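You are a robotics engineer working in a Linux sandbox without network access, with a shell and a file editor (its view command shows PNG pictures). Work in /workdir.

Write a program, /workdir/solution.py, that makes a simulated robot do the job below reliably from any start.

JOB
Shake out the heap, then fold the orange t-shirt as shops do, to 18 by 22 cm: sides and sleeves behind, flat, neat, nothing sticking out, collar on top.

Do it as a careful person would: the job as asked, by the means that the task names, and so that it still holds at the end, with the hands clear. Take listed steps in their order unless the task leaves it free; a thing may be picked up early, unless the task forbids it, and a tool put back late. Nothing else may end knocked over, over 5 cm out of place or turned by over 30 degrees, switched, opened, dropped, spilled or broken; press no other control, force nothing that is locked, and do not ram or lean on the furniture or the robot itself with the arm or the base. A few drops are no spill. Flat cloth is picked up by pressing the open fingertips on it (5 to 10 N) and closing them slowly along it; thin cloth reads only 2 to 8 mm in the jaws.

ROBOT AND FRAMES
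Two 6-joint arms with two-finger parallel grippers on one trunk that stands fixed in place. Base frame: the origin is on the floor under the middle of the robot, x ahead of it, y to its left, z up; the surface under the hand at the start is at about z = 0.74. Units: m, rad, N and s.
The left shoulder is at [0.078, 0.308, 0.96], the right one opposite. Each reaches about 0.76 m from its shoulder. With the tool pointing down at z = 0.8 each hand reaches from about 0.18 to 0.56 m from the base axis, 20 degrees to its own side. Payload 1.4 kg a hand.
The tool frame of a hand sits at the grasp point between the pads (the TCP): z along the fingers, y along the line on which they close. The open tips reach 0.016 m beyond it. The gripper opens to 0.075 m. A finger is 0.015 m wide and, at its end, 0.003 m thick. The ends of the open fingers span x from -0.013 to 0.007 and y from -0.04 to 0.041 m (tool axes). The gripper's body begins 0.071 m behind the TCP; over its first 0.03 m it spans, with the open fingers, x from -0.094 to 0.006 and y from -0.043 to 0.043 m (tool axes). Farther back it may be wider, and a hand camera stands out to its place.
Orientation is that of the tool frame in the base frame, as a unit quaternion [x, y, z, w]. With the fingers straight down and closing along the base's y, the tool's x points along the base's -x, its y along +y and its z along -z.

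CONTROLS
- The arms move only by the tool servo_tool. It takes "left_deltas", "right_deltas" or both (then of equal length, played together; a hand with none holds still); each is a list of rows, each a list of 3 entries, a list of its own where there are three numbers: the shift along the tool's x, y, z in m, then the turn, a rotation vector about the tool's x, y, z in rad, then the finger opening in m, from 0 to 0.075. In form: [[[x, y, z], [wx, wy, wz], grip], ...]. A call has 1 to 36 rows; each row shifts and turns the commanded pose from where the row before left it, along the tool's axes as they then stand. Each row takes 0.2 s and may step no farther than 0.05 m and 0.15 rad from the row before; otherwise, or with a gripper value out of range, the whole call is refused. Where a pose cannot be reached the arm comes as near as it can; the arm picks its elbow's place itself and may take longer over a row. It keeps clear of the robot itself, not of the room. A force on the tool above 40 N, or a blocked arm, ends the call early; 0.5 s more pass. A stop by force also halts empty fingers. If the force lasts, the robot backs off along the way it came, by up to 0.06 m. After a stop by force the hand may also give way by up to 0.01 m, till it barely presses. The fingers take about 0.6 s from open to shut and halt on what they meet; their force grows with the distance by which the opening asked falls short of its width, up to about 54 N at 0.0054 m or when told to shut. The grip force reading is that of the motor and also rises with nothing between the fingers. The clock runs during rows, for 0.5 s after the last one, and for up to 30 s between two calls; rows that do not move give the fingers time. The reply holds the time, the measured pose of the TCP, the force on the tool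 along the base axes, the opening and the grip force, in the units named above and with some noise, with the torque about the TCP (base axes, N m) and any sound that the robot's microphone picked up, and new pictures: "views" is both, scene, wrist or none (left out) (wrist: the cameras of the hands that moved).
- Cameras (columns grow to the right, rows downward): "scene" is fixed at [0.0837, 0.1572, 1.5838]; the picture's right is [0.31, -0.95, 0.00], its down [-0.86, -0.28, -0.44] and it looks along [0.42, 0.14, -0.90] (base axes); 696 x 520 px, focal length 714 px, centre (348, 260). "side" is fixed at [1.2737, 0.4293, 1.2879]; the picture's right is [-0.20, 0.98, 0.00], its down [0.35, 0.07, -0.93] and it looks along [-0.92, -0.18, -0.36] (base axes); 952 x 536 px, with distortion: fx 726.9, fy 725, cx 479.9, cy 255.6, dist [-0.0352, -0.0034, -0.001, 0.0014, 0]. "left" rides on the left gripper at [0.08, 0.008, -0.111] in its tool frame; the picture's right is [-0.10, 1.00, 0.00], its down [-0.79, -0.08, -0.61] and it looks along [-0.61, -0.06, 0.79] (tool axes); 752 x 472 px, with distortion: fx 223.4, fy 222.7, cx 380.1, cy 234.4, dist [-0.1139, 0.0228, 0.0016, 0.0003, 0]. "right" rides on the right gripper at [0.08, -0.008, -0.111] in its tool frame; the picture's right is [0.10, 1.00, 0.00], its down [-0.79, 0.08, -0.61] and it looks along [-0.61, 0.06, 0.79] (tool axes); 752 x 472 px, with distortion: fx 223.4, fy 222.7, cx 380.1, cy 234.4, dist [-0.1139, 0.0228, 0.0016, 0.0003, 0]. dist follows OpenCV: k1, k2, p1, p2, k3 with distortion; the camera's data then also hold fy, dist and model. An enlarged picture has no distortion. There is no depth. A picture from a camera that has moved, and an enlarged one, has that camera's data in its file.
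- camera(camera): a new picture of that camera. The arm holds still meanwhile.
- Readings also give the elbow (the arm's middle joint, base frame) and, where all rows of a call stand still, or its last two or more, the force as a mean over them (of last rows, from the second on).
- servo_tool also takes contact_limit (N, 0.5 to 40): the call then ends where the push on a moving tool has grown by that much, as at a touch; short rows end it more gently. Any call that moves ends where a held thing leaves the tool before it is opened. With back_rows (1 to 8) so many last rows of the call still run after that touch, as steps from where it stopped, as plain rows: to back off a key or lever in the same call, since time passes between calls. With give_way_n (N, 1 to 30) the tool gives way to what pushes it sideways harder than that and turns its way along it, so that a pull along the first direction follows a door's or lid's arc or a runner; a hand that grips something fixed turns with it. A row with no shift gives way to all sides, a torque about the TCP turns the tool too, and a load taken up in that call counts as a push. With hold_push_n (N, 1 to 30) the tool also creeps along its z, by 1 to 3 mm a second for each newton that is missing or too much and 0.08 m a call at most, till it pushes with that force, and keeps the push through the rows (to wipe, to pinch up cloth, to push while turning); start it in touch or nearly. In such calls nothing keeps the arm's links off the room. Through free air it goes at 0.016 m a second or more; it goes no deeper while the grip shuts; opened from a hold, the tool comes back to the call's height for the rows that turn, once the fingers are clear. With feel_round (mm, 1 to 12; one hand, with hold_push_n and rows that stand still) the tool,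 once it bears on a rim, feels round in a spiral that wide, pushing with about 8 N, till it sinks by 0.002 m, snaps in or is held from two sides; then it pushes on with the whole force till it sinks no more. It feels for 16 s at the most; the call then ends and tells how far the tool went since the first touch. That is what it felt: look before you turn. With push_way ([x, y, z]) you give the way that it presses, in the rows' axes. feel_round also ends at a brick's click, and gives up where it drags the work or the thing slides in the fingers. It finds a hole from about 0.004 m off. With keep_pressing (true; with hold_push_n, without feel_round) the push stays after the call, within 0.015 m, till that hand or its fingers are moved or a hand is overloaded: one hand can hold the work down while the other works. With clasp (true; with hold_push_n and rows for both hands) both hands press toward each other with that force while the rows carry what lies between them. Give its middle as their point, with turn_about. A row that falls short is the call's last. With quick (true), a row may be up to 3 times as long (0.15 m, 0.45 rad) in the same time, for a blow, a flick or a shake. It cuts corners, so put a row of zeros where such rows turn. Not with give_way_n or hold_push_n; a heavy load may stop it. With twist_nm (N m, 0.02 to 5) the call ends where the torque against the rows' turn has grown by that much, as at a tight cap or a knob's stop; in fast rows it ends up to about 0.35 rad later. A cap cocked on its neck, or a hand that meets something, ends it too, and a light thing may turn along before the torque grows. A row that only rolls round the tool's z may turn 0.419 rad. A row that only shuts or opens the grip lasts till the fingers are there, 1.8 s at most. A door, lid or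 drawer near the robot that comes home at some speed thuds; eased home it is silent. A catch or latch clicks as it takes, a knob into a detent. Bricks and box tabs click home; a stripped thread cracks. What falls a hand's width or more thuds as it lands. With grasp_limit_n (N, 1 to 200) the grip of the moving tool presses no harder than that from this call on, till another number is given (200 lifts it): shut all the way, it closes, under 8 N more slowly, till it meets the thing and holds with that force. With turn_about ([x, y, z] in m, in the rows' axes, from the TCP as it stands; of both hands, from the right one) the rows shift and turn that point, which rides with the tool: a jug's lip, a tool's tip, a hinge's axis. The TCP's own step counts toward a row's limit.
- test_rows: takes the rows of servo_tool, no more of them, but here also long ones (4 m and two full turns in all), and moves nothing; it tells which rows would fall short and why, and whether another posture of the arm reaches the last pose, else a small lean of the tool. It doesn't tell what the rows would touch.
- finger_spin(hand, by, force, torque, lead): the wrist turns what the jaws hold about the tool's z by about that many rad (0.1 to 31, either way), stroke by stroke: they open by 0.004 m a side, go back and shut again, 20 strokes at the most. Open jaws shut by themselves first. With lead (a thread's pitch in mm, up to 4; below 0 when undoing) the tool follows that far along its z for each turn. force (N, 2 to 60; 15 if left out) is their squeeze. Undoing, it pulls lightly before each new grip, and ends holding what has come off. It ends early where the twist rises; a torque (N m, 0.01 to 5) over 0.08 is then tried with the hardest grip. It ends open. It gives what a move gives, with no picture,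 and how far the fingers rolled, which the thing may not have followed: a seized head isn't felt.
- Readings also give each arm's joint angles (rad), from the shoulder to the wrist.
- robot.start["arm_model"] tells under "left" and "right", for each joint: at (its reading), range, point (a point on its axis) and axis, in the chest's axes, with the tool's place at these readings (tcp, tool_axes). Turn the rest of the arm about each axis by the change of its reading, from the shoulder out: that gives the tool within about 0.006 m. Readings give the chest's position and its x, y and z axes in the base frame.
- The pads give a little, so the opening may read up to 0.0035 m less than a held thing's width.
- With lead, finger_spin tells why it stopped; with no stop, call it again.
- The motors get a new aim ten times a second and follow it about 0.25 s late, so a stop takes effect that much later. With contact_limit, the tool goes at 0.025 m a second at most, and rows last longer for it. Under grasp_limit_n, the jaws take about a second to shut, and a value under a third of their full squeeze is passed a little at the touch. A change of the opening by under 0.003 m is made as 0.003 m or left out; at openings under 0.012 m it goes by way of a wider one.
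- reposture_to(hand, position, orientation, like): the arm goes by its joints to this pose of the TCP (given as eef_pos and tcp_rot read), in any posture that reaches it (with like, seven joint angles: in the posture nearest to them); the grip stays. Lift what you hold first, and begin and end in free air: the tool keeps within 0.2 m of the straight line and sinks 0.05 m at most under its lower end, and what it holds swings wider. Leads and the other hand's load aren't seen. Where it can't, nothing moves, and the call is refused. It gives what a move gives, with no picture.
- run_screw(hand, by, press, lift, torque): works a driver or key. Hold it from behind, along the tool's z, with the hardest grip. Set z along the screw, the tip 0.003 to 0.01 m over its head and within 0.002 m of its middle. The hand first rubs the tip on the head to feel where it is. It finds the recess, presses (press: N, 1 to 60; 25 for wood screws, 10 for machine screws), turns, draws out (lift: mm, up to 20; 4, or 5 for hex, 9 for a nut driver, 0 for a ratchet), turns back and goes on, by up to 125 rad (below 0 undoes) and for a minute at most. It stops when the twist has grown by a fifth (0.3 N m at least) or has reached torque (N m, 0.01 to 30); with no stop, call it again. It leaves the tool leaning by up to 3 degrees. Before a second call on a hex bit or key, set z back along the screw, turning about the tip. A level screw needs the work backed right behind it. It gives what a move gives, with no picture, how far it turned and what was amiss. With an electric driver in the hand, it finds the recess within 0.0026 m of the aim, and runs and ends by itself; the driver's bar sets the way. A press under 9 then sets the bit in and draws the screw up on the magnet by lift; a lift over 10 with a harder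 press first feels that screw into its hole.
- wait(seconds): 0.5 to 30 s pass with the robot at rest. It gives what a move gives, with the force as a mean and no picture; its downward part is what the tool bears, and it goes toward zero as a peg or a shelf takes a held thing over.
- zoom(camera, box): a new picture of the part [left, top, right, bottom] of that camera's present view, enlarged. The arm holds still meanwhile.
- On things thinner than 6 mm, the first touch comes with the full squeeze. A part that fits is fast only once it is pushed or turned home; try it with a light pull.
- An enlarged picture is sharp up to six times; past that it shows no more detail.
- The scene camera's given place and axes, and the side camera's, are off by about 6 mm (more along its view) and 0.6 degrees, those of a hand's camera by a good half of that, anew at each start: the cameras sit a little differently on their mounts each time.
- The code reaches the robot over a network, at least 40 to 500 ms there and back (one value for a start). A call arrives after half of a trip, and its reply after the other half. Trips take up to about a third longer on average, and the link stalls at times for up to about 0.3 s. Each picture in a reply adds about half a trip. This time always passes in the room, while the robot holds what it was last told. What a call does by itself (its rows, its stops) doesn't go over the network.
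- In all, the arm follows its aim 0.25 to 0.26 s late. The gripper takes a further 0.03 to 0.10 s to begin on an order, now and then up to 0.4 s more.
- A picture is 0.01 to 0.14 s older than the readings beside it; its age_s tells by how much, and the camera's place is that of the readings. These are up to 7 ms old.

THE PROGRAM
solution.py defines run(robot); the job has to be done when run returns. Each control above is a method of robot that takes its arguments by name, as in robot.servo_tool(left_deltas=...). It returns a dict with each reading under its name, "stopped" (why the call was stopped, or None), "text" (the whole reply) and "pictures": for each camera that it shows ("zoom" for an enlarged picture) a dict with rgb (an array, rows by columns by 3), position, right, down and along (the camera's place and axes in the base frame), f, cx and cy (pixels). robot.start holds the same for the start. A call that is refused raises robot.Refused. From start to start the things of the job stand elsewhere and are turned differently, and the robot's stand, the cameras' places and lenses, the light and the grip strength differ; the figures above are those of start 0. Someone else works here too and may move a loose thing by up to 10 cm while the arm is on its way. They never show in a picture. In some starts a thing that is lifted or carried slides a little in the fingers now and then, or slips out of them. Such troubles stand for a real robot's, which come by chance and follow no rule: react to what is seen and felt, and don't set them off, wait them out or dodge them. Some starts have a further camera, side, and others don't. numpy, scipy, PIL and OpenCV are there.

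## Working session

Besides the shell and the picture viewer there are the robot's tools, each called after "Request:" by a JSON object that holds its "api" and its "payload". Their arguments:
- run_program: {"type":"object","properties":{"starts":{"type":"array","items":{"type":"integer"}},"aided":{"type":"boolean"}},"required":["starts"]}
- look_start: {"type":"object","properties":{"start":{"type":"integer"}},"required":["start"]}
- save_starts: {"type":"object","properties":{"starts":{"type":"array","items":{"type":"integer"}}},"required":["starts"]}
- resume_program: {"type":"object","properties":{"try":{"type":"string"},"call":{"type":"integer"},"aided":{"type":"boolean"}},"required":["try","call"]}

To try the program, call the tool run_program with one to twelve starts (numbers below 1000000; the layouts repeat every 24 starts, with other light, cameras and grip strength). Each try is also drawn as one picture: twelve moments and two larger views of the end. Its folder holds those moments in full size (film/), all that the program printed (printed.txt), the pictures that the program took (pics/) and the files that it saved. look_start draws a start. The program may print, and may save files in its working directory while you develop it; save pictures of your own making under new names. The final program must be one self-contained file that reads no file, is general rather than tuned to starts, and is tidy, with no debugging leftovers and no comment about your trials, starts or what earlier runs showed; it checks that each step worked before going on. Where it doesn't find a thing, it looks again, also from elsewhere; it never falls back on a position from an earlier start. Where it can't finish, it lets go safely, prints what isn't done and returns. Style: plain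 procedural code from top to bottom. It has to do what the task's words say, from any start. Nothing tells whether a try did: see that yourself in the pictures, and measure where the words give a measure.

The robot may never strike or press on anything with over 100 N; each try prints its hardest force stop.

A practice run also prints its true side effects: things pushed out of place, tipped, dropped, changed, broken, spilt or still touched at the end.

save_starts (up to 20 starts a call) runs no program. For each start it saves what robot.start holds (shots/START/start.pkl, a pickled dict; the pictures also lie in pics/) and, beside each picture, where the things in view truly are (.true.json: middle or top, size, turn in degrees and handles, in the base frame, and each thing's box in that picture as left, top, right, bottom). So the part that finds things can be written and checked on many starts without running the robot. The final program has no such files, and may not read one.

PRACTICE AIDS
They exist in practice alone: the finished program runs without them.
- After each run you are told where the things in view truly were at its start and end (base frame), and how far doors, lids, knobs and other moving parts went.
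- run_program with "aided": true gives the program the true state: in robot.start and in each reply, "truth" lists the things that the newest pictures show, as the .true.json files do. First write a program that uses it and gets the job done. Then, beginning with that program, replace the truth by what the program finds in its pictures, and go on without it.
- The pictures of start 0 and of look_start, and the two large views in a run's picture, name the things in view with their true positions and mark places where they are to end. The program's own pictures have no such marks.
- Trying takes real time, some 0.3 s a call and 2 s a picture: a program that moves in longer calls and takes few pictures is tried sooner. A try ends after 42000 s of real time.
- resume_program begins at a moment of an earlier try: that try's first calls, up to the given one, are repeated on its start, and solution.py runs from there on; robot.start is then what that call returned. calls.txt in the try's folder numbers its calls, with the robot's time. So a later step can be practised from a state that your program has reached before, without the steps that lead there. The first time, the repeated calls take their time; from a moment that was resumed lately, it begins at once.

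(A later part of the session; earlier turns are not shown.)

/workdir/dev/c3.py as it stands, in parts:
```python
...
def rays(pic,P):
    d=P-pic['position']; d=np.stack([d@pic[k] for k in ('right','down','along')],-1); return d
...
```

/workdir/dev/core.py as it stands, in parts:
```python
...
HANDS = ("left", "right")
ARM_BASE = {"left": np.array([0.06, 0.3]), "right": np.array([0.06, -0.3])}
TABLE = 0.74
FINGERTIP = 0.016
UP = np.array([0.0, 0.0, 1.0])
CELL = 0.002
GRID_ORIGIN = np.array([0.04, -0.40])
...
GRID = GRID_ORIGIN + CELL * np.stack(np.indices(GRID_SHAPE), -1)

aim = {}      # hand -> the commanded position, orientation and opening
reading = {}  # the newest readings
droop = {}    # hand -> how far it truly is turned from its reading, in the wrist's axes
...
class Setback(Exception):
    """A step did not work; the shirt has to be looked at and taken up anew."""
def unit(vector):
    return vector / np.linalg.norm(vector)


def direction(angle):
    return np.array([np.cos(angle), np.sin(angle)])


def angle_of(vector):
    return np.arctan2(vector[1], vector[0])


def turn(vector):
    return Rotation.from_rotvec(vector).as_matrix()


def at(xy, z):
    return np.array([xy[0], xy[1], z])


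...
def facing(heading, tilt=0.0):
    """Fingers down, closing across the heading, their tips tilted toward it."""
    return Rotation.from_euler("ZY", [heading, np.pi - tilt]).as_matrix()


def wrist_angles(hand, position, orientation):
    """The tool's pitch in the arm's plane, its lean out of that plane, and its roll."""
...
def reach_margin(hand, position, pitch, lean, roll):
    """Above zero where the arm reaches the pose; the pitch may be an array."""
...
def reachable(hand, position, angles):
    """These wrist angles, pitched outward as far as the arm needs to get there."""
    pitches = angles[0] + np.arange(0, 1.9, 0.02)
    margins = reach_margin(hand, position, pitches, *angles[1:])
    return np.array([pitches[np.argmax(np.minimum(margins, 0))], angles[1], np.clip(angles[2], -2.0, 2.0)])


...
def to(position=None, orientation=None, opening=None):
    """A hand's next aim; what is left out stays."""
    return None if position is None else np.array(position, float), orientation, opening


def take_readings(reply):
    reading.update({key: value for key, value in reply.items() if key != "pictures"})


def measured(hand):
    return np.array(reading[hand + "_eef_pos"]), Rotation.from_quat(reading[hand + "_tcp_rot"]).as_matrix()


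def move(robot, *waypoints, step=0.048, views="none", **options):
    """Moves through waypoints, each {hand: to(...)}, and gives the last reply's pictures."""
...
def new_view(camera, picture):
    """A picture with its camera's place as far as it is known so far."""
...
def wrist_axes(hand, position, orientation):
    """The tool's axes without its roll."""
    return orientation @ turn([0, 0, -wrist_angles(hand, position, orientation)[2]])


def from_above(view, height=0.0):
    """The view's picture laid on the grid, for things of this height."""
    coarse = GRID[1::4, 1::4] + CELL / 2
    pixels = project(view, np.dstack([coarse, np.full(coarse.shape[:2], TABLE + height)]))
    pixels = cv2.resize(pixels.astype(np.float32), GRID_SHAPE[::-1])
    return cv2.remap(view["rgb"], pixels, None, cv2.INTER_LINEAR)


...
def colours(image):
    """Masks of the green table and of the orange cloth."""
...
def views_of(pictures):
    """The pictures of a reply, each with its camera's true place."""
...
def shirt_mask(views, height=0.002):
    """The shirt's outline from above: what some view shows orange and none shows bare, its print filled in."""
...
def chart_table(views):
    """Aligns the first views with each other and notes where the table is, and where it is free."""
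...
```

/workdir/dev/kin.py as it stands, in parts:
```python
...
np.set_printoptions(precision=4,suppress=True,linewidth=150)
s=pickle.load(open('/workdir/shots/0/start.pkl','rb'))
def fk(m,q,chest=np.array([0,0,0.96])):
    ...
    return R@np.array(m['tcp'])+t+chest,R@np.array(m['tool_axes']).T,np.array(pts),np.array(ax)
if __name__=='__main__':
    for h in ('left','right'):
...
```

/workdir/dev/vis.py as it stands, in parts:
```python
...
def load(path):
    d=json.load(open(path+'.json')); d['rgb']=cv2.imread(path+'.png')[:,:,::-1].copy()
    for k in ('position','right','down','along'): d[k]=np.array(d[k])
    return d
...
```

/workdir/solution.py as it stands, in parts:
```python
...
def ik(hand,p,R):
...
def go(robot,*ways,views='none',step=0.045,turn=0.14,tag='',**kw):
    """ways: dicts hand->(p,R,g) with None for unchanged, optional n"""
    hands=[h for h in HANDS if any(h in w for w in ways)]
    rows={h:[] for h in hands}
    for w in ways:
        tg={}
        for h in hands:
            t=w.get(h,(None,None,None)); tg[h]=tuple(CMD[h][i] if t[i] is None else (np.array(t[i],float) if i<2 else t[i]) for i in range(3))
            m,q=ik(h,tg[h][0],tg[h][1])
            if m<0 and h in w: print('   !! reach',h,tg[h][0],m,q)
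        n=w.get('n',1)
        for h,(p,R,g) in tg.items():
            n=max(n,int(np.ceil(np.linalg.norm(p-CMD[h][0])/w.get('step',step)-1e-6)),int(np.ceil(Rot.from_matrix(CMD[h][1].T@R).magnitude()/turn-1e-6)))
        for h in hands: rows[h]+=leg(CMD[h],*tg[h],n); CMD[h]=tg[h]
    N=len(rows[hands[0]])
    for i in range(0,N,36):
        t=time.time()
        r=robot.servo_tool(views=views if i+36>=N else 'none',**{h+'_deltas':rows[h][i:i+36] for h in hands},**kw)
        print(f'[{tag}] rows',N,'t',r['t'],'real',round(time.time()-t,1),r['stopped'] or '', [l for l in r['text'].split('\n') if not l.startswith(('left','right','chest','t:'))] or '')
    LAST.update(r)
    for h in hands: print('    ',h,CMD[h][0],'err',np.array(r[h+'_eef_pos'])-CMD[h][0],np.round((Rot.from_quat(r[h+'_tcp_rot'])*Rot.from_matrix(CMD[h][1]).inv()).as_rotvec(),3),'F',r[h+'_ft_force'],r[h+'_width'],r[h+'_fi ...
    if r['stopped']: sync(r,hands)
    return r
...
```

View /workdir/view/a.png

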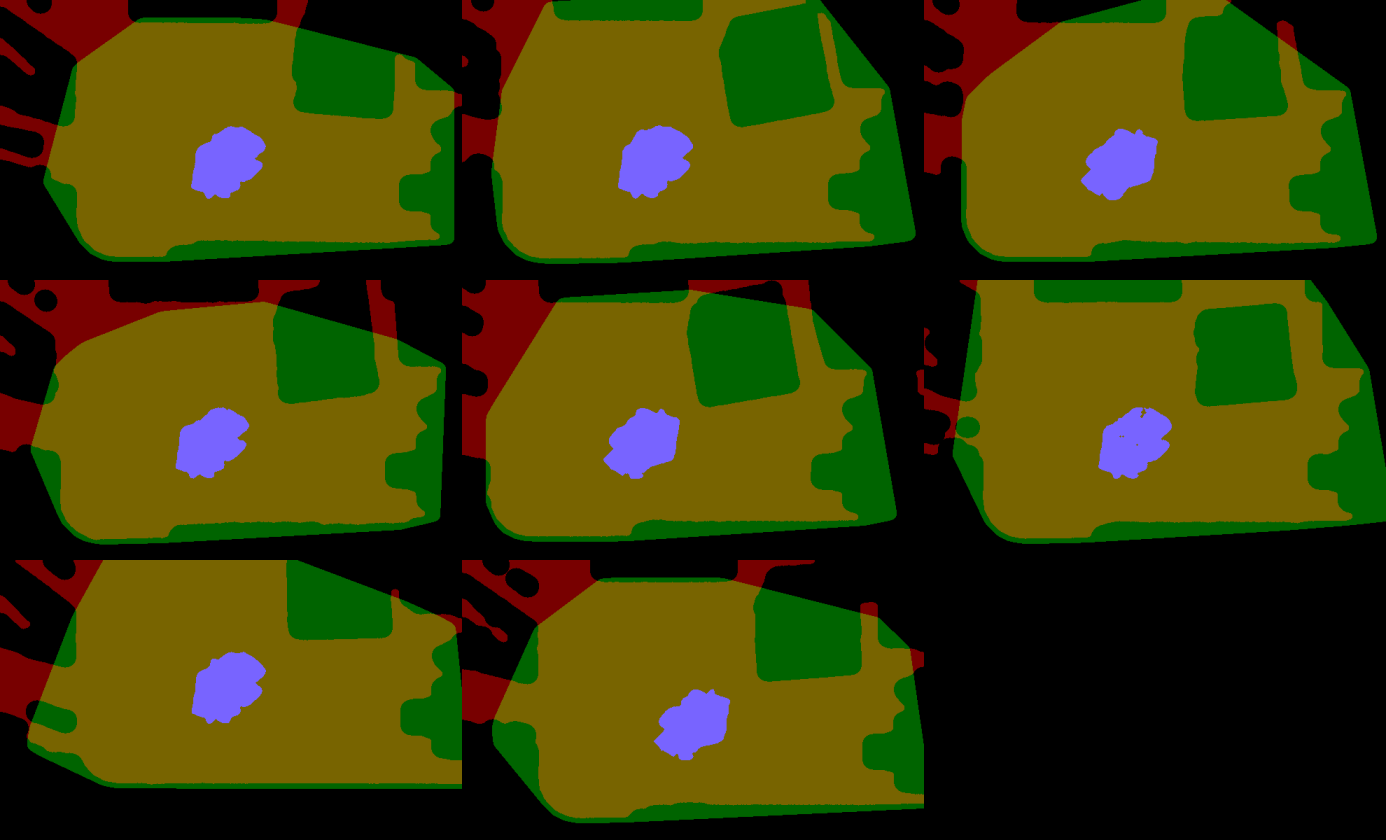

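```bash
cd /workdir/dev; cat > devlog.py <<'E'


# ---- development only
import os, pickle, time
np.set_printoptions(precision=3, suppress=True, linewidth=170)
DEV = {'n': 0, 'log': []}
def note(*a):
    with open('log.txt', 'a') as f: print(f"[{DEV['n']} t{reading.get('t',0)}]", *a, file=f)
def startno():
    return int(os.getcwd().split('start')[-1].split('_')[0])
class Logged:
    def __init__(s, robot):
        s.robot = robot; s.start = robot.start; s.Refused = robot.Refused
        pickle.dump(robot.start, open('start.pkl', 'wb'))
    def __getattr__(s, name):
        def call(**kw):
            t = time.time(); r = getattr(s.robot, name)(**kw); DEV['n'] += 1
            lean = dict(r, pictures={c: {k: v for k, v in p.items() if k != 'rgb'} for c, p in r.get('pictures', {}).items()})
            if 'truth' in r: lean['truth'] = [x for x in r['truth'] if 'shirt' in x['name']]
            with open('calls.pkl', 'ab') as f: pickle.dump((DEV['n'], name, kw, lean, time.time() - t), f)
            if r.get('stopped'): note('STOPPED', r['stopped'])
            return r
        return call
def snap(tag, views, mask=None, marks=()):
    num = 0; den = 1e-6
    for v in views:
        im = from_above(v, 0.002); b, c = colours(im)
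        h = v['position'][2] - TABLE
        px = (np.sum((GRID - v['position'][:2]) ** 2, -1) + h * h) / h / v['f']
        w = ((b | c) + 0.002 * (im.sum(2) > 0)) * (0.002 / px) ** 3 * (0.3 if v['camera'] == 'scene' else 1)
        num = num + im * w[..., None]; den = den + w[..., None]
    im = np.ascontiguousarray((num / den).astype(np.uint8))
    if mask is not None: cv2.drawContours(im, cv2.findContours(mask.astype(np.uint8), cv2.RETR_LIST, cv2.CHAIN_APPROX_NONE)[0], -1, (255, 255, 255), 1)
    for k, p in enumerate(marks):
        i, j = (np.array(p[:2]) - GRID_ORIGIN) / CELL; cv2.circle(im, (int(j), int(i)), 3, [(0, 0, 255), (255, 0, 255), (0, 255, 255), (255, 255, 0), (0, 0, 0)][k % 5], -1)
    im = np.ascontiguousarray(im[::-1, ::-1]); cv2.putText(im, f"{DEV['n']} {tag}", (200, 390), 0, 0.7, (255, 255, 0), 2)
    os.makedirs('snaps', exist_ok=True); cv2.imwrite(f"snaps/{DEV['n']:03d}_{tag}.png", im[:, :, ::-1])
    with open('views.pkl', 'ab') as f: pickle.dump((DEV['n'], tag, [{k: x for k, x in v.items() if k != 'rgb'} for v in views], None if mask is None else np.packbits(mask), {h: (aim[h], measured(h)) for h in aim}), f)
def truth():
    t = [x for x in reading.get('truth', []) if 'shirt' in x['name']]
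    if t: DEV['truth'] = t[0]
    t = DEV['truth']; return np.array(t['own_corners'] + [t['neck']])
E
cat > exp5.py <<'E'


# ---------------------------------------------------------------- handling
P = dict(gap=0.045, inset=0.002, depth=0.012, still=True)

def bearing(hand, xy):
    return angle_of(xy[:2] - ARM_BASE[hand])

def wrapped(angle):
    return (angle + np.pi) % (2 * np.pi) - np.pi

def headed(hand, position, heading, opening=None):
    """An aim with the fingers down and as near to this heading as the wrist turns."""
    radial = bearing(hand, np.asarray(position))
    return to(position, facing(radial + np.clip(wrapped(heading - radial), -1.85, 1.85)), opening)

HAND_HULL = np.array([[x, y, z] for x in (-0.094, 0.006) for y in (-0.06, 0.06) for z in (-0.075, -0.12)])

def stance(hand, xy, heading):
    """The orientation nearest to this heading in which the fingertips reach a spot on the table, or None."""
    for change in sorted(np.arange(-1.6, 1.61, 0.1), key=abs):
        for tilt in sorted(np.arange(-0.55, 0.63, 0.065), key=abs):
            R = facing(heading + change, tilt)
            p = at(xy, TABLE) - FINGERTIP * R[:, 2]
            hull = p + HAND_HULL @ R.T
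            if np.any((hull[:, 0] < 0.17) & (hull[:, 1] < 0.48)): continue
            angles = wrist_angles(hand, p, R)
            if abs(angles[2]) < 1.9 and min(reach_margin(hand, p + UP * dz, *angles) for dz in (-0.015, 0.03)) > 0:
                return R
    return None

def trued(hand, position, orientation):
    return turn(-wrist_axes(hand, position, orientation) @ droop[hand]) @ orientation

def tip_of(mask, way, near=None, within=0.05):
    """The outline's farthest point in a direction, and the way that it points."""
    points = GRID[mask]
    if near is not None: points = points[np.linalg.norm(points - near, axis=1) < within]
    if len(points) < 30: raise Setback('no cloth where it was expected')
    for _ in range(2):
        tip = points[np.argsort(points @ way)[-6:]].mean(0)
        outward = unit(tip - points[np.linalg.norm(points - tip, axis=1) < 0.04].mean(0))
        points = points[np.linalg.norm(points - tip, axis=1) < 0.05]; way = unit(way + outward)
    return tip, outward

def grip_check(hands):
    for hand in hands:
        if reading[hand + '_width'] < 0.0008: raise Setback(hand + ' hand is empty')

def pinch(robot, grasps, tag='pinch'):
    """grasps: hand -> (edge point, outward, wished heading, refine). Gives each hand's hold on the flat cloth."""
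    gap = P['gap']; plan = {}
    for hand, (edge, outward, wish, refine) in grasps.items():
        across = angle_of(outward) + np.pi / 2; radial = bearing(hand, edge)
        heading = min((across, across + np.pi), key=lambda a: abs(wrapped(a - wish)) + 3 * max(0, abs(wrapped(a - radial)) - 1.8))
        for extra in np.arange(0, 0.08, 0.01):
            R = stance(hand, edge - outward * (gap / 2 + P['inset'] + extra), heading)
            if R is not None: break
        else: raise Setback('out of reach')
        plan[hand] = R, extra
        note(tag, hand, edge, outward, 'heading', np.degrees([heading, angle_of(R[:2, 1]) - np.pi / 2]), 'tilt', round(np.arccos(-R[2, 2]), 2), 'extra', extra)
    def spot(hand, edge, outward, height, shift=0):
        R, extra = plan[hand]
        centre = edge - outward * (max(0.012, gap / 2 * abs(outward @ R[:2, 1])) + P['inset'] + extra)
        p = at(centre, TABLE + height) - FINGERTIP * R[:, 2] - shift
        return p, trued(hand, p, R)
    high = {h: to(*spot(h, *g[:2], 0.12), gap) for h, g in grasps.items()}
    views = views_of(move(robot, high, {h: to(*spot(h, *g[:2], 0.05)) for h, g in grasps.items()}, views='wrist'))
    ways = [{}, {}]; held = {}; marks = []; closing = {}
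    for view in views:
        hand = view['camera']; edge, outward, _, refine = grasps[hand]
        mask = shirt_mask([view])
        if refine:
            try:
                new, _ = tip_of(mask, outward, edge, 0.04); note('  refine', (new - edge) * 1000)
                if np.linalg.norm(new - edge) < 0.03: edge = new
            except Setback as e: note('  refine', e)
        shift = view['error'][3:]; lag = (measured(hand)[0] - aim[hand][0]) * [0.5, 0.5, 0]
        reach = np.linalg.norm(edge - ARM_BASE[hand]); depth = P['depth'] + 0.03 * max(0, reach - 0.35)
        ways[0][hand] = to(*spot(hand, edge, outward, 0.008, shift + lag)); ways[1][hand] = to(*spot(hand, edge, outward, -depth, shift + lag))
        R = plan[hand][0]; along = outward @ R[:2, 1]; inward = -np.sign(along) * R[:, 1] * (abs(along) > 0.6) * (gap / 2 - 0.003)
        closing[hand] = to(ways[1][hand][0] + inward * P['still'], None, 0.0)
        held[hand] = (spot(hand, edge, outward, 0)[0] + FINGERTIP * R[:, 2] + inward)[:2]
        DEV[hand] = R, shift
        note('  ', hand, 'agreed', view['agreed'], 'shift', shift * 1000, 'lag', lag * 2000); marks += [edge, held[hand]]
    snap(tag, views, None, marks)
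    move(robot, *ways, step=0.025)
    note('  pressed', [(h, (measured(h)[0] - aim[h][0]) * 1000, round(measured(h)[0][2], 4), reading[h + '_ft_force']) for h in grasps])
    if P['still']:
        move(robot, {h: to(closing[h][0], None, 0.012) for h in grasps}, step=0.007)
    move(robot, {h: to(opening=0.0) for h in grasps})
    note('  closed', [(h, reading[h + '_width'], reading[h + '_finger_force']) for h in grasps])
    grip_check(grasps)
    return held

def above(hand, height):
    return to(aim[hand][0] + UP * height)

def shake(robot, hands):
    low = {h: above(h, -0.07) for h in hands}; high = {h: above(h, 0) for h in hands}
    move(robot, low, high, low, high, step=0.14, quick=True)
    grip_check(hands)

def let_go(robot, hands, opening=0.035):
    move(robot, {h: to(opening=opening) for h in hands})

def span():
    return np.linalg.norm(measured('left')[0] - measured('right')[0])

def stretch(robot):
    way = unit(aim['left'][0] - aim['right'][0])
    while span() < 0.56:
        before = span()
        move(robot, {'left': to(aim['left'][0] + 0.0125 * way), 'right': to(aim['right'][0] - 0.0125 * way)})
        note('  stretch', round(np.linalg.norm(aim['left'][0] - aim['right'][0]), 3), round(span(), 4), reading['left_ft_force'], reading['right_ft_force'], reading['left_width'], reading['right_width'])
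        if span() - before < 0.012 or np.linalg.norm(aim['left'][0] - aim['right'][0]) - span() > 0.03: break
    taut = span()
    excess = np.linalg.norm(aim['left'][0] - aim['right'][0]) - (taut - 0.01)
    move(robot, {'left': to(aim['left'][0] - excess / 2 * way), 'right': to(aim['right'][0] + excess / 2 * way)})
    return taut - 0.01

OVERVIEW = {'left': headed('left', (0.36, 0.52, 1.15), -1.3, 0.03), 'right': headed('right', (0.33, -0.06, 1.08), 2.0, 0.03)}

def look(robot, tag, hands=HANDS, before=(), poses=OVERVIEW):
    rise = {h: to(at(aim[h][0], max(aim[h][0][2], 0.87))) for h in hands}
    views = views_of(move(robot, *before, rise, {h: poses[h] for h in hands}, views='both'))
    mask = shirt_mask(views); T = truth()
    snap(tag, views, mask, T); note(tag, [(v['camera'], v.get('agreed')) for v in views], 'open', DEV['truth']['lies_open'], 'area', round(mask.sum() * CELL ** 2, 4), 'top', DEV['truth']['top_z'], T.tolist())
    return mask

def survey(robot):
    take_readings(robot.start)
    for hand in HANDS:
        aim[hand] = measured(hand) + (0.075,); droop[hand] = np.zeros(3)
    views = [new_view(hand, robot.start['pictures'][hand]) for hand in HANDS]
    pictures = move(robot, {'left': headed('left', (0.3, 0.33, 0.98), 0.9, 0.03), 'right': headed('right', (0.3, -0.12, 0.98), 0.7, 0.03)}, views='wrist')
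    views += [new_view(c, p) for c, p in pictures.items()]
    views += [new_view(c, p) for c, p in move(robot, OVERVIEW, views='both').items()]
    chart_table(views); mask = shirt_mask(views)
    snap('survey', views, mask); note('survey', [v['agreed'] for v in views])
    pickle.dump((table, droop), open('table.pkl', 'wb'))
    return mask

def take_heap(robot, mask):
    centre = GRID[mask].mean(0)
    move(robot, {'left': headed('left', at(centre, 0.93), 0, 0.075), 'right': headed('right', (0.28, -0.2, 1.0), 1.5)}, {'left': to(at(centre, 0.805))})
    move(robot, {'left': to(opening=0.0)}); note('heap', centre, reading['left_width'], reading['left_ft_force']); grip_check(['left'])
    move(robot, {'left': to(at(centre, 1.0))}, {'left': to((0.33, 0.2, 1.24))})
    shake(robot, ['left'])
    move(robot, {'left': to((0.32, 0.02, 1.17))}, {'left': headed('left', (0.31, 0.46, 0.8), 0)})
    let_go(robot, ['left'], 0.06)

def take_ends(robot, mask):
    tip, outward = tip_of(mask, np.array([0, -1.0]))
    pinch(robot, {'right': (tip, outward, 0.8, True)}, 'tail1')
    move(robot, {'right': above('right', 0.2), 'left': headed('left', (0.33, 0.56, 1.1), -1.1)}, {'right': headed('right', (0.33, 0.12, 1.34), 1.0)})
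    shake(robot, ['right'])
    move(robot, {'right': to((0.31, 0.2, 1.29))}, {'right': headed('right', (0.31, -0.22, 0.88), 1.0)})
    mask = look(robot, 'line2', ['left'], poses={'left': headed('left', (0.31, 0.30, 0.98), -1.57)})
    tip, outward = tip_of(mask, np.array([0, 1.0]))
    pinch(robot, {'left': (tip, outward, -1.0, True)}, 'tail2')

def pair(x, y, width, z, opening=None):
    return {'left': headed('left', (x, y + width / 2, z), -np.pi / 2, opening), 'right': headed('right', (x, y - width / 2, z), np.pi / 2, opening)}

def held_names():
    T = truth(); out = []
    for h in HANDS:
        d = np.linalg.norm(T - measured(h)[0], axis=1); out.append(int(d.argmin()) if d.min() < 0.11 else -1); note('   holds', h, d)
    return out

def to_side_hold(robot):
    for _ in range(4):
        width = min(span(), 0.42)
        move(robot, {h: above(h, 0.15) for h in HANDS}, pair(0.3, 0.09, width, 1.2))
        width = stretch(robot); shake(robot, HANDS)
        y = 0.33 - width / 2
        views = views_of(move(robot, pair(0.22, y, width, 1.18), pair(0.25, y, width, 1.08), pair(0.45, y, width, 0.88), views='both'))
        mask = shirt_mask(views); T = truth(); l, r = held_names(); snap('pair', views, mask, T); note('pair', l, r, width, T.tolist())
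        if l in (2, 3) and r == 3 - l: return
        if l in (2, 3) and r != l - 2: hand, k = 'right', 3 - l
        elif r in (0, 1): hand, k = 'left', 3 - r
        else: hand, k = 'left', 2 + int(np.argmin(T[2:4, 0]))
        other = HANDS[hand == 'left']
        outward = unit(T[k, :2] - np.array([0.42, y + 0.3 * (T[k, 1] - y)]))
        tip, outward = tip_of(mask, outward, T[k, :2], 0.05)
        let_go(robot, [hand]); move(robot, {hand: above(hand, 0.05)})
        pinch(robot, {hand: (tip, outward, angle_of(aim[other][0][:2] - tip), True)}, 'regrasp')
        if (hand == 'right') or r in (0, 1): return

def shirt_frame():
    T = truth()[:, :2]; origin = (T[0] + T[1]) / 2; axis = unit((T[2] + T[3]) / 2 - origin); out = np.array([axis[1], -axis[0]])
    n = int((T[1] - T[0]) @ out < 0)
    return origin, axis, out, dict(nh=T[n], fh=T[1 - n], ns=T[3 - n], fs=T[2 + n], neck=T[4])

def hang_side(robot, width=None):
    w = min(span(), 0.3)
    move(robot, {h: above(h, 0.12) for h in HANDS}, {'left': headed('left', (0.42, 0.15 + w, 1.26), -1.3), 'right': headed('right', (0.36, 0.16, 1.26), 1.57)})
    width = stretch(robot); shake(robot, HANDS)
    return width

def sheet_pose(origin, angle, width, across, laid, lift=0.0, clamp=(-1, 1)):
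    """Both hands while the shirt touches the table along the line `across`; laid: +1 when the held side is far."""
    axis = direction(np.pi / 2 + angle); out = direction(angle); way = {}
    for hand, along, reach in (('right', 0.015, 0.13), ('left', 0.015 + np.sqrt(width ** 2 - 0.08 ** 2), 0.21)):
        c = np.clip(across, -reach, 1) if laid < 0 else np.clip(across, -1, reach)
        height = reach - laid * c
        if hand == 'right': c = np.clip(c, *clamp)
        way[hand] = headed(hand, at(origin + along * axis + c * out, TABLE + FINGERTIP + 0.008 + lift + height), angle + (np.pi / 2 if hand == 'right' else -np.pi / 2))
    return way

def arc(hand, start, end, height, count=4, land=0.012):
    R, shift = DEV[hand]; ways = []
    for a in np.linspace(0, np.pi, count + 1)[1:]:
        p = at(start + (end - start) * (1 - np.cos(a)) / 2, TABLE + land + height * np.sin(a)) - FINGERTIP * R[:, 2] - shift
        ways.append(to(p))
    S = stance(hand, end, angle_of(R[:2, 1]) - np.pi / 2)
    if S is not None: ways[-2] = to(ways[-2][0], S); ways[-1] = to(ways[-1][0], S)
    return ways

def fold(robot, grasps, origin, normal, offset, tag):
    held = pinch(robot, grasps, tag); arcs = {}
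    for hand, p in held.items():
        flap = (p - origin) @ normal - offset
        arcs[hand] = arc(hand, p, p - 2 * flap * normal, min(0.7 * flap, 0.09)); note('  fold', hand, p, 'flap', flap)
    views = views_of(move(robot, *[{h: arcs[h][k] for h in arcs} for k in range(4)], step=0.03, views='both'))
    snap(tag + '_held', views); grip_check(held)
    let_go(robot, list(held), 0.03)

def side_grasp(name, hand, cuff):
    origin, axis, out, K = shirt_frame(); side = out if name[0] == 'f' else -out
    edge = K[name] + (axis * 0.018 if name[1] == 'h' else -axis * cuff - side * cuff * 0.35)
    return {hand: (edge, side, -1.0 if hand == 'left' else 1.3, False)}

def run(robot):
    robot = Logged(robot); n = startno(); variant = n % 3
    P.update([dict(gap=0.045, still=True), dict(gap=0.035, still=False), dict(gap=0.045, still=False), dict(gap=0.035, still=True)][n // 3 % 4])
    cuff = (0.015, 0.045)[n % 2]; note(variant, P, cuff)
    try:
        mask = survey(robot)
        for attempt in range(2):
            try:
                if attempt == 0 or mask.sum() * CELL ** 2 < 0.05: take_heap(robot, mask); mask = look(robot, 'line1')
                take_ends(robot, mask); to_side_hold(robot)
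                width = hang_side(robot)
                origin, angle = np.array([0.375, 0.245]), -0.08
                move(robot, *[sheet_pose(origin, angle, width, c, -1, clamp=(-1, 0.14)) for c in (0.28, 0.14, -0.13, -0.21)], step=0.04)
                let_go(robot, HANDS); look(robot, 'open')
                break
            except Setback as e:
                note('SETBACK', e); let_go(robot, HANDS, 0.05); mask = look(robot, 'setback')
        if DEV['truth']['lies_open'] < 0.7: return
        origin, axis, out, K = shirt_frame()
        if variant == 0:
            fold(robot, {**side_grasp('nh', 'right', cuff), **side_grasp('ns', 'left', cuff)}, origin, -out, 0.09, 'near'); look(robot, 'near')
            o2, a2, u2, K2 = shirt_frame()
            fold(robot, {'left': (K2['fs'] - axis * 0.045 - out * 0.016, out, -1.0, False)}, origin, out, 0.09, 'fars'); look(robot, 'fars')
            o2, a2, u2, K2 = shirt_frame()
            fold(robot, {'left': (K2['fh'] + axis * 0.018, out, -1.0, False)}, origin, out, 0.09, 'farh'); look(robot, 'farh')
        else:
            held = pinch(robot, {**side_grasp('nh', 'right', cuff), **side_grasp('ns', 'left', 0.015)}, 'side')
            width = np.linalg.norm(held['left'] - held['right']); note('width', width)
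            angle = -0.2; axis, out = direction(np.pi / 2 + angle), direction(angle)
            origin = np.array([0.36, 0.15]) if variant == 1 else np.array([0.315, 0.14]); laid = 1 if variant == 1 else -1
            move(robot, sheet_pose(origin, angle, width, -0.05, -1), sheet_pose(origin + 0.02 * laid * out, angle, width, -0.1 * laid, laid, 0.17))
            ways = [sheet_pose(origin, angle, width, c * laid, laid, clamp=(-0.14, 0.14)) for c in (-0.25, -0.14, 0.085)]
            end = {}
            for h in HANDS:
                p, R, _ = ways[-1][h]; flap = p[2] - TABLE - FINGERTIP - 0.008
                end[h] = to(p - at(laid * out * (flap - 0.005), flap - 0.004), R)
            mid = {h: to(ways[-1][h][0] + (end[h][0] - ways[-1][h][0]) * [0.6, 0.6, 0.35]) for h in HANDS}
            snap('over', views_of(move(robot, *ways, step=0.04, views='both')))
            snap('first_held', views_of(move(robot, mid, end, step=0.03, views='both')))
            let_go(robot, HANDS, 0.03); mask = look(robot, 'first')
            T = truth()[:, :2]; k = int(np.argmin(T[:2] @ out * laid)); hem, sleeve = T[k], T[3 - k]
            side = -laid * out; pts = GRID[mask]; along = (pts - hem) @ axis
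            e = [pts[abs(along - a) < 0.02] for a in (0.05, 0.33)]; e = [q[np.argsort(q @ side)[:20]].mean(0) for q in e]
            axis = unit(e[1] - e[0]); out = np.array([axis[1], -axis[0]]); side = -laid * out; origin = e[0] + side * 0.09
            fold(robot, {'right': (hem + axis * 0.018, side, 1.3, False), 'left': (sleeve - axis * cuff - side * cuff * 0.35, side, -1.0, False)}, origin, side, 0.09, 'second')
        mask = look(robot, 'strip')
        pts = GRID[mask]; along = (pts - origin) @ axis; across = (pts - origin) @ out
        middle = np.median(across); ends = np.percentile(along[abs(across - middle) < 0.02], [0.3, 99.7]); note('strip', ends, np.percentile(across, [1, 99]))
        if n % 4 < 3:
            fold(robot, {'left': (origin + middle * out + ends[1] * axis, axis, 0, False)}, origin, axis, ends[0] + 0.22, 'half')
        else:
            fold(robot, {'right': (origin + middle * out + ends[0] * axis, -axis, 0, False)}, origin, -axis, -ends[0] - 0.2, 'half')
        look(robot, 'end')
    except Setback as e:
        note('SETBACK', e); let_go(robot, HANDS, 0.05); look(robot, 'setback')
E
cat > mock.py <<'E'
import sys,os,pickle,shutil,numpy as np,cv2,time
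from scipy.spatial.transform import Rotation as Rot
sys.path.insert(0,'/workdir/dev'); import lib0
S=pickle.load(open('/workdir/shots/0/start.pkl','rb'))
rng=np.random.default_rng(0)
tex=cv2.GaussianBlur(rng.normal(size=(1500,1800)).astype(np.float32),(0,0),2.5); tex/=tex.std()
GROUND=np.clip(np.array([125,155,140])*(1+0.03*tex[...,None]),0,255).astype(np.uint8)
def gp(p): return np.round((np.array(p)[...,::-1]+[0.6,0.3])*1000).astype(np.int32)
cv2.fillPoly(GROUND,[gp([[0.49,0.15],[0.73,0.15],[0.73,-0.16],[0.49,-0.16]])],(240,240,240))
half=np.array([[0.15,0],[0.15,0.25],[0.2,0.235],[0.235,0.33],[0.15,0.40],[0.06,0.44],[0.0,0.425]])
OUT=np.vstack([half,half[-2::-1]*[-1,1]])
class Mock:
    class Refused(Exception): pass
    def __init__(s):
        s.pose={h:[np.array(S[h+'_eef_pos']),Rot.from_quat(S[h+'_tcp_rot']).as_matrix(),0.075] for h in ('left','right')}; s.t=0; s.rays={}
        R=Rot.from_euler('z',-0.08).as_matrix()[:2,:2]; s.place=lambda p:np.array(p)@R.T+[0.375,0.2]
        s.im=GROUND.copy(); cv2.fillPoly(s.im,[gp(s.place(OUT))],(220,120,80))
        s.start=s.reply(['left','right','scene'])
    def pic(s,c):
        d=dict(S['pictures'][c]); H,W=d['rgb'].shape[:2]; A=np.array([d[k] for k in ('right','down','along')]).T; C=np.array(d['position'])
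        if c!='scene':
            R0=Rot.from_quat(S[c+'_tcp_rot']).as_matrix(); T=s.pose[c][1]@R0.T; A=T@A; C=s.pose[c][0]+T@(C-S[c+'_eef_pos'])
        if c not in s.rays:
            uv=np.stack(np.meshgrid(np.arange(W),np.arange(H)),-1).reshape(-1,1,2)+0.5
            K=np.array([[d['f'],0,d['cx']],[0,d.get('fy',d['f']),d['cy']],[0,0,1]])
            xy=cv2.undistortPointsIter(uv,K,np.array(d.get('dist',np.zeros(5)),float),None,None,(1,30,0)).reshape(H,W,2); s.rays[c]=np.dstack([xy,np.ones((H,W))])
        v=s.rays[c]@A.T; k=(0.74-C[2])/np.minimum(v[...,2],-1e-3); g=C[:2]+v[...,:2]*k[...,None]
        d['rgb']=cv2.remap(s.im,((g[...,::-1]+[0.6,0.3])*1000).astype(np.float32),None,cv2.INTER_LINEAR)
        d['position']=C; d['right'],d['down'],d['along']=A.T; return d
    def reply(s,cams):
        r={'t':round(s.t,1),'stopped':None,'text':'','pictures':{c:s.pic(c) for c in cams}}
        for h,(p,R,g) in s.pose.items():
            r.update({h+'_eef_pos':list(p),h+'_tcp_rot':Rot.from_matrix(R).as_quat(),h+'_width':max(g,0.004),h+'_finger_force':50.,h+'_ft_force':[0,0,0]})
        d=np.array(r['left_eef_pos'])-r['right_eef_pos']; L=np.linalg.norm(d); taut=0.33 if r['right_eef_pos'][1]>0.08 else 0.47
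        if s.pose['left'][2]==0==s.pose['right'][2] and L>taut: r['left_eef_pos']=r['left_eef_pos']-d/L*min(L-taut,0.03)
        c=[list(q)+[0.742] for q in s.place([[-.15,0],[.15,0],[.235,.33],[-.235,.33],[0,.425]])]
        r['truth']=[dict(name='shirt',own_corners=c[:4],neck=c[4],lies_open=0.9,top_z=0.75)]
        return r
    def servo_tool(s,views='none',quick=False,**kw):
        hands=[h for h in s.pose if h+'_deltas' in kw]; assert len({len(kw[h+'_deltas']) for h in hands})==1
        for h in hands:
            rows=kw[h+'_deltas']; assert 1<=len(rows)<=36
            for d,w,g in rows:
                assert np.linalg.norm(d)<=0.05*(1+2*quick) and np.linalg.norm(w)<=0.15*(1+2*quick) and 0<=g<=0.075,(d,w,g)
                p,R,_=s.pose[h]; s.pose[h]=[p+R@d,R@Rot.from_rotvec(w).as_matrix(),g]
                m,q=lib0.ik(h,*s.pose[h][:2])
                if m<0: print('UNREACHABLE',round(s.t,1),h,s.pose[h][0],round(m,2),q)
        s.t+=0.2*len(rows)+0.7
        return s.reply({'none':[],'wrist':hands,'both':hands+['scene'],'scene':['scene']}[views])
    def camera(s,camera): return {'pictures':{camera:s.pic(camera)}}
    def wait(s,seconds): s.t+=seconds; return s.reply([])
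if __name__=='__main__':
  for n in sys.argv[1:]:
    d=f'/tmp/mock_start{n}'; shutil.rmtree(d,ignore_errors=True); os.makedirs(d); os.chdir(d)
    G={}; exec(compile(open('/workdir/solution.py').read(),'/workdir/solution.py','exec'),G); m=Mock(); G['run'](m); print(n,'time',m.t)
E
cat core.py exp5.py devlog.py > ../solution.py; time python mock.py 0 1 2 3; cut -c1-170 /tmp/mock_start1/log.txt | head -70
```

```text
0 time 85.2
1 time 85.6
2 time 82.2
UNREACHABLE 73.5 right [0.375 0.398 0.855] -0.05 [ 1.206  1.608  0.447 -0.485 -0.436  0.674]
UNREACHABLE 73.5 right [0.377 0.422 0.85 ] -0.29 [ 1.216  1.711  0.244 -0.384 -0.446  0.674]
UNREACHABLE 73.5 right [0.379 0.446 0.844] -0.53 [ 1.226  1.714  0.244 -0.388 -0.455  0.674]
UNREACHABLE 73.5 right [0.381 0.47  0.839] -0.76 [ 1.235  1.717  0.244 -0.391 -0.465  0.674]
UNREACHABLE 73.5 right [0.383 0.494 0.834] -1.0 [ 1.244  1.72   0.244 -0.394 -0.474  0.674]
UNREACHABLE 73.5 right [0.385 0.518 0.829] -1.24 [ 1.253  1.723  0.244 -0.396 -0.483  0.674]
UNREACHABLE 73.5 right [0.386 0.534 0.807] -1.44 [ 1.258  1.751  0.244 -0.425 -0.489  0.674]
UNREACHABLE 73.5 right [0.388 0.551 0.786] -1.64 [ 1.263  1.778  0.244 -0.451 -0.494  0.674]
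UNREACHABLE 73.5 right [0.389 0.567 0.765] -1.84 [ 1.268  1.803  0.244 -0.477 -0.499  0.674]
UNREACHABLE 77.8 right [0.389 0.567 0.765] -1.84 [ 1.268  1.803  0.244 -0.477 -0.499  0.674]
UNREACHABLE 78.7 right [0.389 0.567 0.8  ] -1.77 [ 1.268  1.758  0.244 -0.445 -0.499  0.674]
UNREACHABLE 78.7 right [0.389 0.567 0.835] -1.71 [ 1.268  1.712  0.244 -0.412 -0.499  0.674]
UNREACHABLE 78.7 right [0.389 0.567 0.87 ] -1.67 [ 1.268  1.665  0.244 -0.379 -0.499  0.674]
UNREACHABLE 78.7 right [0.388 0.561 0.872] -1.61 [ 1.266  1.665  0.244 -0.386 -0.494  0.656]
UNREACHABLE 78.7 right [0.388 0.556 0.874] -1.55 [ 1.265  1.665  0.244 -0.393 -0.489  0.639]
UNREACHABLE 78.7 right [0.387 0.55  0.876] -1.49 [ 1.263  1.665  0.244 -0.4   -0.485  0.622]
UNREACHABLE 78.7 right [0.387 0.544 0.878] -1.44 [ 1.262  1.665  0.244 -0.407 -0.48   0.605]
UNREACHABLE 78.7 right [0.386 0.538 0.88 ] -1.38 [ 1.26   1.657  0.244 -0.387 -0.475  0.588]
UNREACHABLE 78.7 right [0.386 0.532 0.882] -1.32 [ 1.258  1.657  0.244 -0.395 -0.471  0.571]
UNREACHABLE 78.7 right [0.385 0.526 0.884] -1.26 [ 1.257  1.657  0.244 -0.402 -0.466  0.554]
UNREACHABLE 78.7 right [0.385 0.52  0.886] -1.2 [ 1.255  1.657  0.244 -0.409 -0.461  0.536]
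UNREACHABLE 78.7 right [0.384 0.515 0.888] -1.14 [ 1.253  1.656  0.244 -0.416 -0.457  0.519]
UNREACHABLE 78.7 right [0.383 0.509 0.89 ] -1.09 [ 1.252  1.649  0.244 -0.396 -0.452  0.502]
UNREACHABLE 78.7 right [0.383 0.503 0.892] -1.03 [ 1.25   1.648  0.244 -0.403 -0.447  0.485]
UNREACHABLE 78.7 right [0.382 0.497 0.894] -0.97 [ 1.248  1.648  0.244 -0.41  -0.443  0.468]
UNREACHABLE 78.7 right [0.382 0.491 0.896] -0.91 [ 1.247  1.648  0.244 -0.417 -0.438  0.451]
UNREACHABLE 78.7 right [0.381 0.485 0.897] -0.85 [ 1.245  1.648  0.244 -0.424 -0.433  0.434]
UNREACHABLE 78.7 right [0.381 0.479 0.899] -0.8 [ 1.243  1.64   0.244 -0.404 -0.429  0.416]
UNREACHABLE 78.7 right [0.38  0.474 0.901] -0.74 [ 1.241  1.639  0.244 -0.411 -0.424  0.399]
UNREACHABLE 78.7 right [0.38  0.468 0.903] -0.68 [ 1.24   1.639  0.244 -0.418 -0.42   0.382]
UNREACHABLE 78.7 right [0.379 0.462 0.905] -0.62 [ 1.238  1.639  0.244 -0.425 -0.415  0.365]
UNREACHABLE 78.7 right [0.378 0.456 0.907] -0.57 [ 1.236  1.639  0.244 -0.432 -0.41   0.348]
UNREACHABLE 78.7 right [0.378 0.45  0.909] -0.51 [ 1.234  1.63   0.244 -0.411 -0.406  0.331]
UNREACHABLE 78.7 right [0.377 0.444 0.911] -0.45 [ 1.232  1.63   0.244 -0.418 -0.401  0.313]
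UNREACHABLE 78.7 right [0.377 0.438 0.913] -0.39 [ 1.23   1.63   0.244 -0.426 -0.396  0.296]
UNREACHABLE 78.7 right [0.376 0.433 0.915] -0.34 [ 1.229  1.63   0.244 -0.433 -0.392  0.279]
UNREACHABLE 78.7 right [0.376 0.427 0.917] -0.28 [ 1.227  1.621  0.244 -0.411 -0.387  0.262]
UNREACHABLE 78.7 right [0.375 0.421 0.919] -0.22 [ 1.225  1.621  0.244 -0.418 -0.382  0.245]
UNREACHABLE 78.7 right [0.375 0.415 0.921] -0.16 [ 1.223  1.62   0.244 -0.425 -0.378  0.228]
UNREACHABLE 78.7 right [0.374 0.409 0.923] -0.11 [ 1.221  1.62   0.244 -0.433 -0.373  0.211]
UNREACHABLE 78.7 right [0.374 0.403 0.925] -0.05 [ 1.219  1.515  0.459 -0.55  -0.368  0.193]
3 time 103.50000000000001
[0 t0] 1 {'gap': 0.045, 'inset': 0.002, 'depth': 0.012, 'still': True} 0.045
[2 t6.0] survey [np.float64(625.0), np.float64(543.0), np.float64(525.0), np.float64(537.0), np.float64(561.0), np.float64(633.0), np.float64(550.0)]
[4 t10.2] heap [0.392 0.423] 0.004 [0, 0, 0]
[9 t22.9] line1 [('left', np.float64(104.0)), ('right', np.float64(100.0)), ('scene', None)] open 0.9 area 0.1458 top 0.75 [[0.2254797440546071, 0.21198720409537591, 0.74
[9 t22.9] SETBACK out of reach
[11 t24.9] setback [('left', np.float64(104.0)), ('right', np.float64(100.0)), ('scene', None)] open 0.9 area 0.1458 top 0.75 [[0.2254797440546071, 0.21198720409537591, 0
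[11 t24.9] SETBACK out of reach
[13 t26.9] setback [('left', np.float64(104.0)), ('right', np.float64(100.0)), ('scene', None)] open 0.9 area 0.1458 top 0.75 [[0.2254797440546071, 0.21198720409537591, 0
[13 t26.9] side right [0.227 0.23 ] [-0.997  0.08 ] heading [445.416  85.416] tilt 0.36 extra 0.0
[13 t26.9] side left [0.171 0.532] [-0.997  0.08 ] heading [445.416  85.416] tilt 0.03 extra 0.0
[14 t32.2]    left agreed 66.0 shift [ 0.051  0.011 -0.06 ] lag [0. 0. 0.]
[14 t32.2]    right agreed 54.0 shift [-0.018  0.027 -0.044] lag [0. 0. 0.]
[15 t33.7]   pressed [('right', array([0., 0., 0.]), np.float64(0.7369), [0, 0, 0]), ('left', array([0., 0., 0.]), np.float64(0.7441), [0, 0, 0])]
[17 t35.9]   closed [('right', 0.004, 50.0), ('left', 0.004, 50.0)]
[17 t35.9] width 0.30752083262764485
[22 t52.4] first [('left', np.float64(104.0)), ('right', np.float64(100.0)), ('scene', None)] open 0.9 area 0.1458 top 0.75 [[0.2254797440546071, 0.21198720409537591, 0.7
[22 t52.4] second right [0.231 0.229] [-0.946  0.324] heading [431.074  71.074] tilt 0.36 extra 0.0
[22 t52.4] second left [0.167 0.5  ] [-0.946  0.324] heading [431.074  71.074] tilt 0.03 extra 0.0
[23 t57.5]    left agreed 119.0 shift [ 0.036  0.043 -0.071] lag [-0.  0. -0.]
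[23 t57.5]    right agreed 67.0 shift [ 0.005  0.02  -0.006] lag [0. 0. 0.]
[24 t59.0]   pressed [('right', array([0., 0., 0.]), np.float64(0.7368), [0, 0, 0]), ('left', array([-0.,  0., -0.]), np.float64(0.7441), [0, 0, 0])]
[26 t61.2]   closed [('right', 0.004, 50.0), ('left', 0.004, 50.0)]
[26 t61.2]   fold left [0.209 0.486] flap 0.2109261468197248
[26 t61.2]   fold right [0.273 0.215] flap 0.06258100260090874
[29 t71.5] strip [('left', np.float64(104.0)), ('right', np.float64(100.0)), ('scene', None)] open 0.9 area 0.1458 top 0.75 [[0.2254797440546071, 0.21198720409537591, 0.7
[29 t71.5] strip [-0.062  0.388] [-0.329  0.08 ]
[29 t71.5] half left [0.466 0.631] [0.324 0.946] heading [341.074 -18.926] tilt 0.1 extra 0.0
[30 t74.0]    left agreed 77.0 shift [ 0.01   0.037 -0.041] lag [-0.  0.  0.]
[31 t75.3]   pressed [('left', array([-0.,  0.,  0.]), np.float64(0.7387), [0, 0, 0])]
[33 t77.5]   closed [('left', 0.004, 50.0)]
[33 t77.5]   fold left [0.451 0.59 ] flap 0.18616411203412805
[36 t85.6] end [('left', np.float64(104.0)), ('right', np.float64(100.0)), ('scene', None)] open 0.9 area 0.1458 top 0.75 [[0.2254797440546071, 0.21198720409537591, 0.742
real	0m23.640s
user	0m24.427s
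sys	0m0.449s
```

```bash
cd /workdir/dev; python - <<'E'
s=open('core.py').read()
s=s.replace('''    """These wrist angles, pitched outward as far as the arm needs to get there."""
    pitches = angles[0] + np.arange(0, 1.9, 0.02)
''','''    """These wrist angles, with the pitch changed as little as the arm needs to get there."""
    pitches = angles[0] + np.array(sorted(np.arange(-95, 96) * 0.02, key=abs))
''')
open('core.py','w').write(s)
s=open('exp5.py').read()
s=s.replace("fold(robot, {'right': (origin + middle * out + ends[0] * axis","fold(robot, {'left': (origin + middle * out + ends[0] * axis")
s=s.replace("tip_of(mask, np.array([0, -1.0]))","tip_of(mask & (np.linalg.norm(GRID - ARM_BASE['right'], axis=2) < 0.6), np.array([0, -1.0]))")
s=s.replace("tip_of(mask, np.array([0, 1.0]))","tip_of(mask & (np.linalg.norm(GRID - ARM_BASE['left'], axis=2) < 0.6), np.array([0, 1.0]))")
open('exp5.py','w').write(s)
E
cat core.py exp5.py devlog.py > ../solution.py; time python mock.py 0 1 2 3 | head -40; grep -c . /tmp/mock_start?/log.txt; grep SETB /tmp/mock_start?/log.txt; cut -c1-130 /tmp/mock_start0/log.txt | head -50
```

```text
0 time 220.20000000000016
1 time 220.60000000000014
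2 time 217.20000000000013
3 time 208.0000000000001
/tmp/mock_start0/log.txt:91
/tmp/mock_start1/log.txt:86
/tmp/mock_start2/log.txt:86
/tmp/mock_start3/log.txt:91
[0 t0] 0 {'gap': 0.045, 'inset': 0.002, 'depth': 0.012, 'still': True} 0.015
[2 t6.0] survey [np.float64(625.0), np.float64(543.0), np.float64(525.0), np.float64(537.0), np.float64(561.0), np.float64(633.0),
[4 t10.2] heap [0.392 0.423] 0.004 [0, 0, 0]
[9 t22.9] line1 [('left', np.float64(104.0)), ('right', np.float64(100.0)), ('scene', None)] open 0.9 area 0.1458 top 0.75 [[0.225
[9 t22.9] tail1 right [0.387 0.201] [ 0.943 -0.332] heading [70.585 70.585] tilt 0.49 extra 0.0
[10 t25.4]   refine [38.333 -4.333]
[10 t25.4]    right agreed 47.0 shift [ 0.001 -0.005  0.004] lag [0. 0. 0.]
[11 t26.9]   pressed [('right', array([0., 0., 0.]), np.float64(0.7347), [0, 0, 0])]
[13 t29.1]   closed [('right', 0.004, 50.0)]
[17 t39.9] line2 [('left', np.float64(94.0)), ('scene', None)] open 0.9 area 0.1462 top 0.75 [[0.2254797440546071, 0.2119872040953
[17 t39.9] tail2 left [0.347 0.641] [-0.04   0.999] heading [362.28   2.28] tilt 0.03 extra 0.0
[18 t43.8]   refine [-0.667  0.333]
[18 t43.8]    left agreed 67.0 shift [ 0.032  0.001 -0.084] lag [0. 0. 0.]
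[19 t45.1]   pressed [('left', array([0., 0., 0.]), np.float64(0.7412), [0, 0, 0])]
[21 t47.3]   closed [('left', 0.004, 50.0)]
[23 t52.5]   stretch 0.445 0.445 [0, 0, 0] [0, 0, 0] 0.004 0.004
[24 t53.4]   stretch 0.47 0.47 [0, 0, 0] [0, 0, 0] 0.004 0.004
[25 t54.3]   stretch 0.495 0.47 [0, 0, 0] [0, 0, 0] 0.004 0.004
[28 t59.8]    holds left [0.289 0.212 0.293 0.383 0.327]
[28 t59.8]    holds right [0.432 0.355 0.681 0.747 0.767]
[28 t59.8] pair -1 -1 0.45999999999999996 [[0.2254797440546071, 0.21198720409537591, 0.742], [0.5245202559453929, 0.18801279590462
[30 t61.8] regrasp left [0.178 0.552] [-0.817  0.576] heading [414.826  54.826] tilt 0.03 extra 0.0
[31 t66.9]   refine [-8.667 -4.667]
[31 t66.9]    left agreed 63.0 shift [ 0.072  0.004 -0.041] lag [0. 0. 0.]
[32 t68.2]   pressed [('left', array([0., 0., 0.]), np.float64(0.744), [0, 0, 0])]
[34 t70.4]   closed [('left', 0.004, 50.0)]
[36 t76.6]   stretch 0.445 0.445 [0, 0, 0] [0, 0, 0] 0.004 0.004
[37 t77.5]   stretch 0.47 0.47 [0, 0, 0] [0, 0, 0] 0.004 0.004
[38 t78.4]   stretch 0.495 0.47 [0, 0, 0] [0, 0, 0] 0.004 0.004
[41 t83.9]    holds left [0.289 0.212 0.293 0.383 0.327]
[41 t83.9]    holds right [0.432 0.355 0.681 0.747 0.767]
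[41 t83.9] pair -1 -1 0.45999999999999996 [[0.2254797440546071, 0.21198720409537591, 0.742], [0.5245202559453929, 0.18801279590462
[43 t85.9] regrasp left [0.178 0.552] [-0.817  0.576] heading [414.826  54.826] tilt 0.03 extra 0.0
[44 t91.0]   refine [-8.667 -4.667]
[44 t91.0]    left agreed 64.0 shift [ 0.056  0.012 -0.056] lag [-0.  0.  0.]
[45 t92.3]   pressed [('left', array([-0.,  0.,  0.]), np.float64(0.744), [0, 0, 0])]
[47 t94.5]   closed [('left', 0.004, 50.0)]
[49 t100.7]   stretch 0.445 0.445 [0, 0, 0] [0, 0, 0] 0.004 0.004
[50 t101.6]   stretch 0.47 0.47 [0, 0, 0] [0, 0, 0] 0.004 0.004
[51 t102.5]   stretch 0.495 0.47 [0, 0, 0] [0, 0, 0] 0.004 0.004
[54 t108.0]    holds left [0.289 0.212 0.293 0.383 0.327]
[54 t108.0]    holds right [0.432 0.355 0.681 0.747 0.767]
[54 t108.0] pair -1 -1 0.45999999999999996 [[0.2254797440546071, 0.21198720409537591, 0.742], [0.5245202559453929, 0.1880127959046
[56 t110.0] regrasp left [0.178 0.552] [-0.817  0.576] heading [414.826  54.826] tilt 0.03 extra 0.0
[57 t115.1]   refine [-8.667 -4.667]
[57 t115.1]    left agreed 64.0 shift [ 0.05   0.013 -0.066] lag [-0. -0. -0.]
[58 t116.4]   pressed [('left', array([-0., -0., -0.]), np.float64(0.7441), [0, 0, 0])]
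[60 t118.6]   closed [('left', 0.004, 50.0)]
[62 t124.8]   stretch 0.445 0.445 [0, 0, 0] [0, 0, 0] 0.004 0.004
[63 t125.7]   stretch 0.47 0.47 [0, 0, 0] [0, 0, 0] 0.004 0.004
real	0m28.079s
user	0m28.777s
sys	0m0.684s
```

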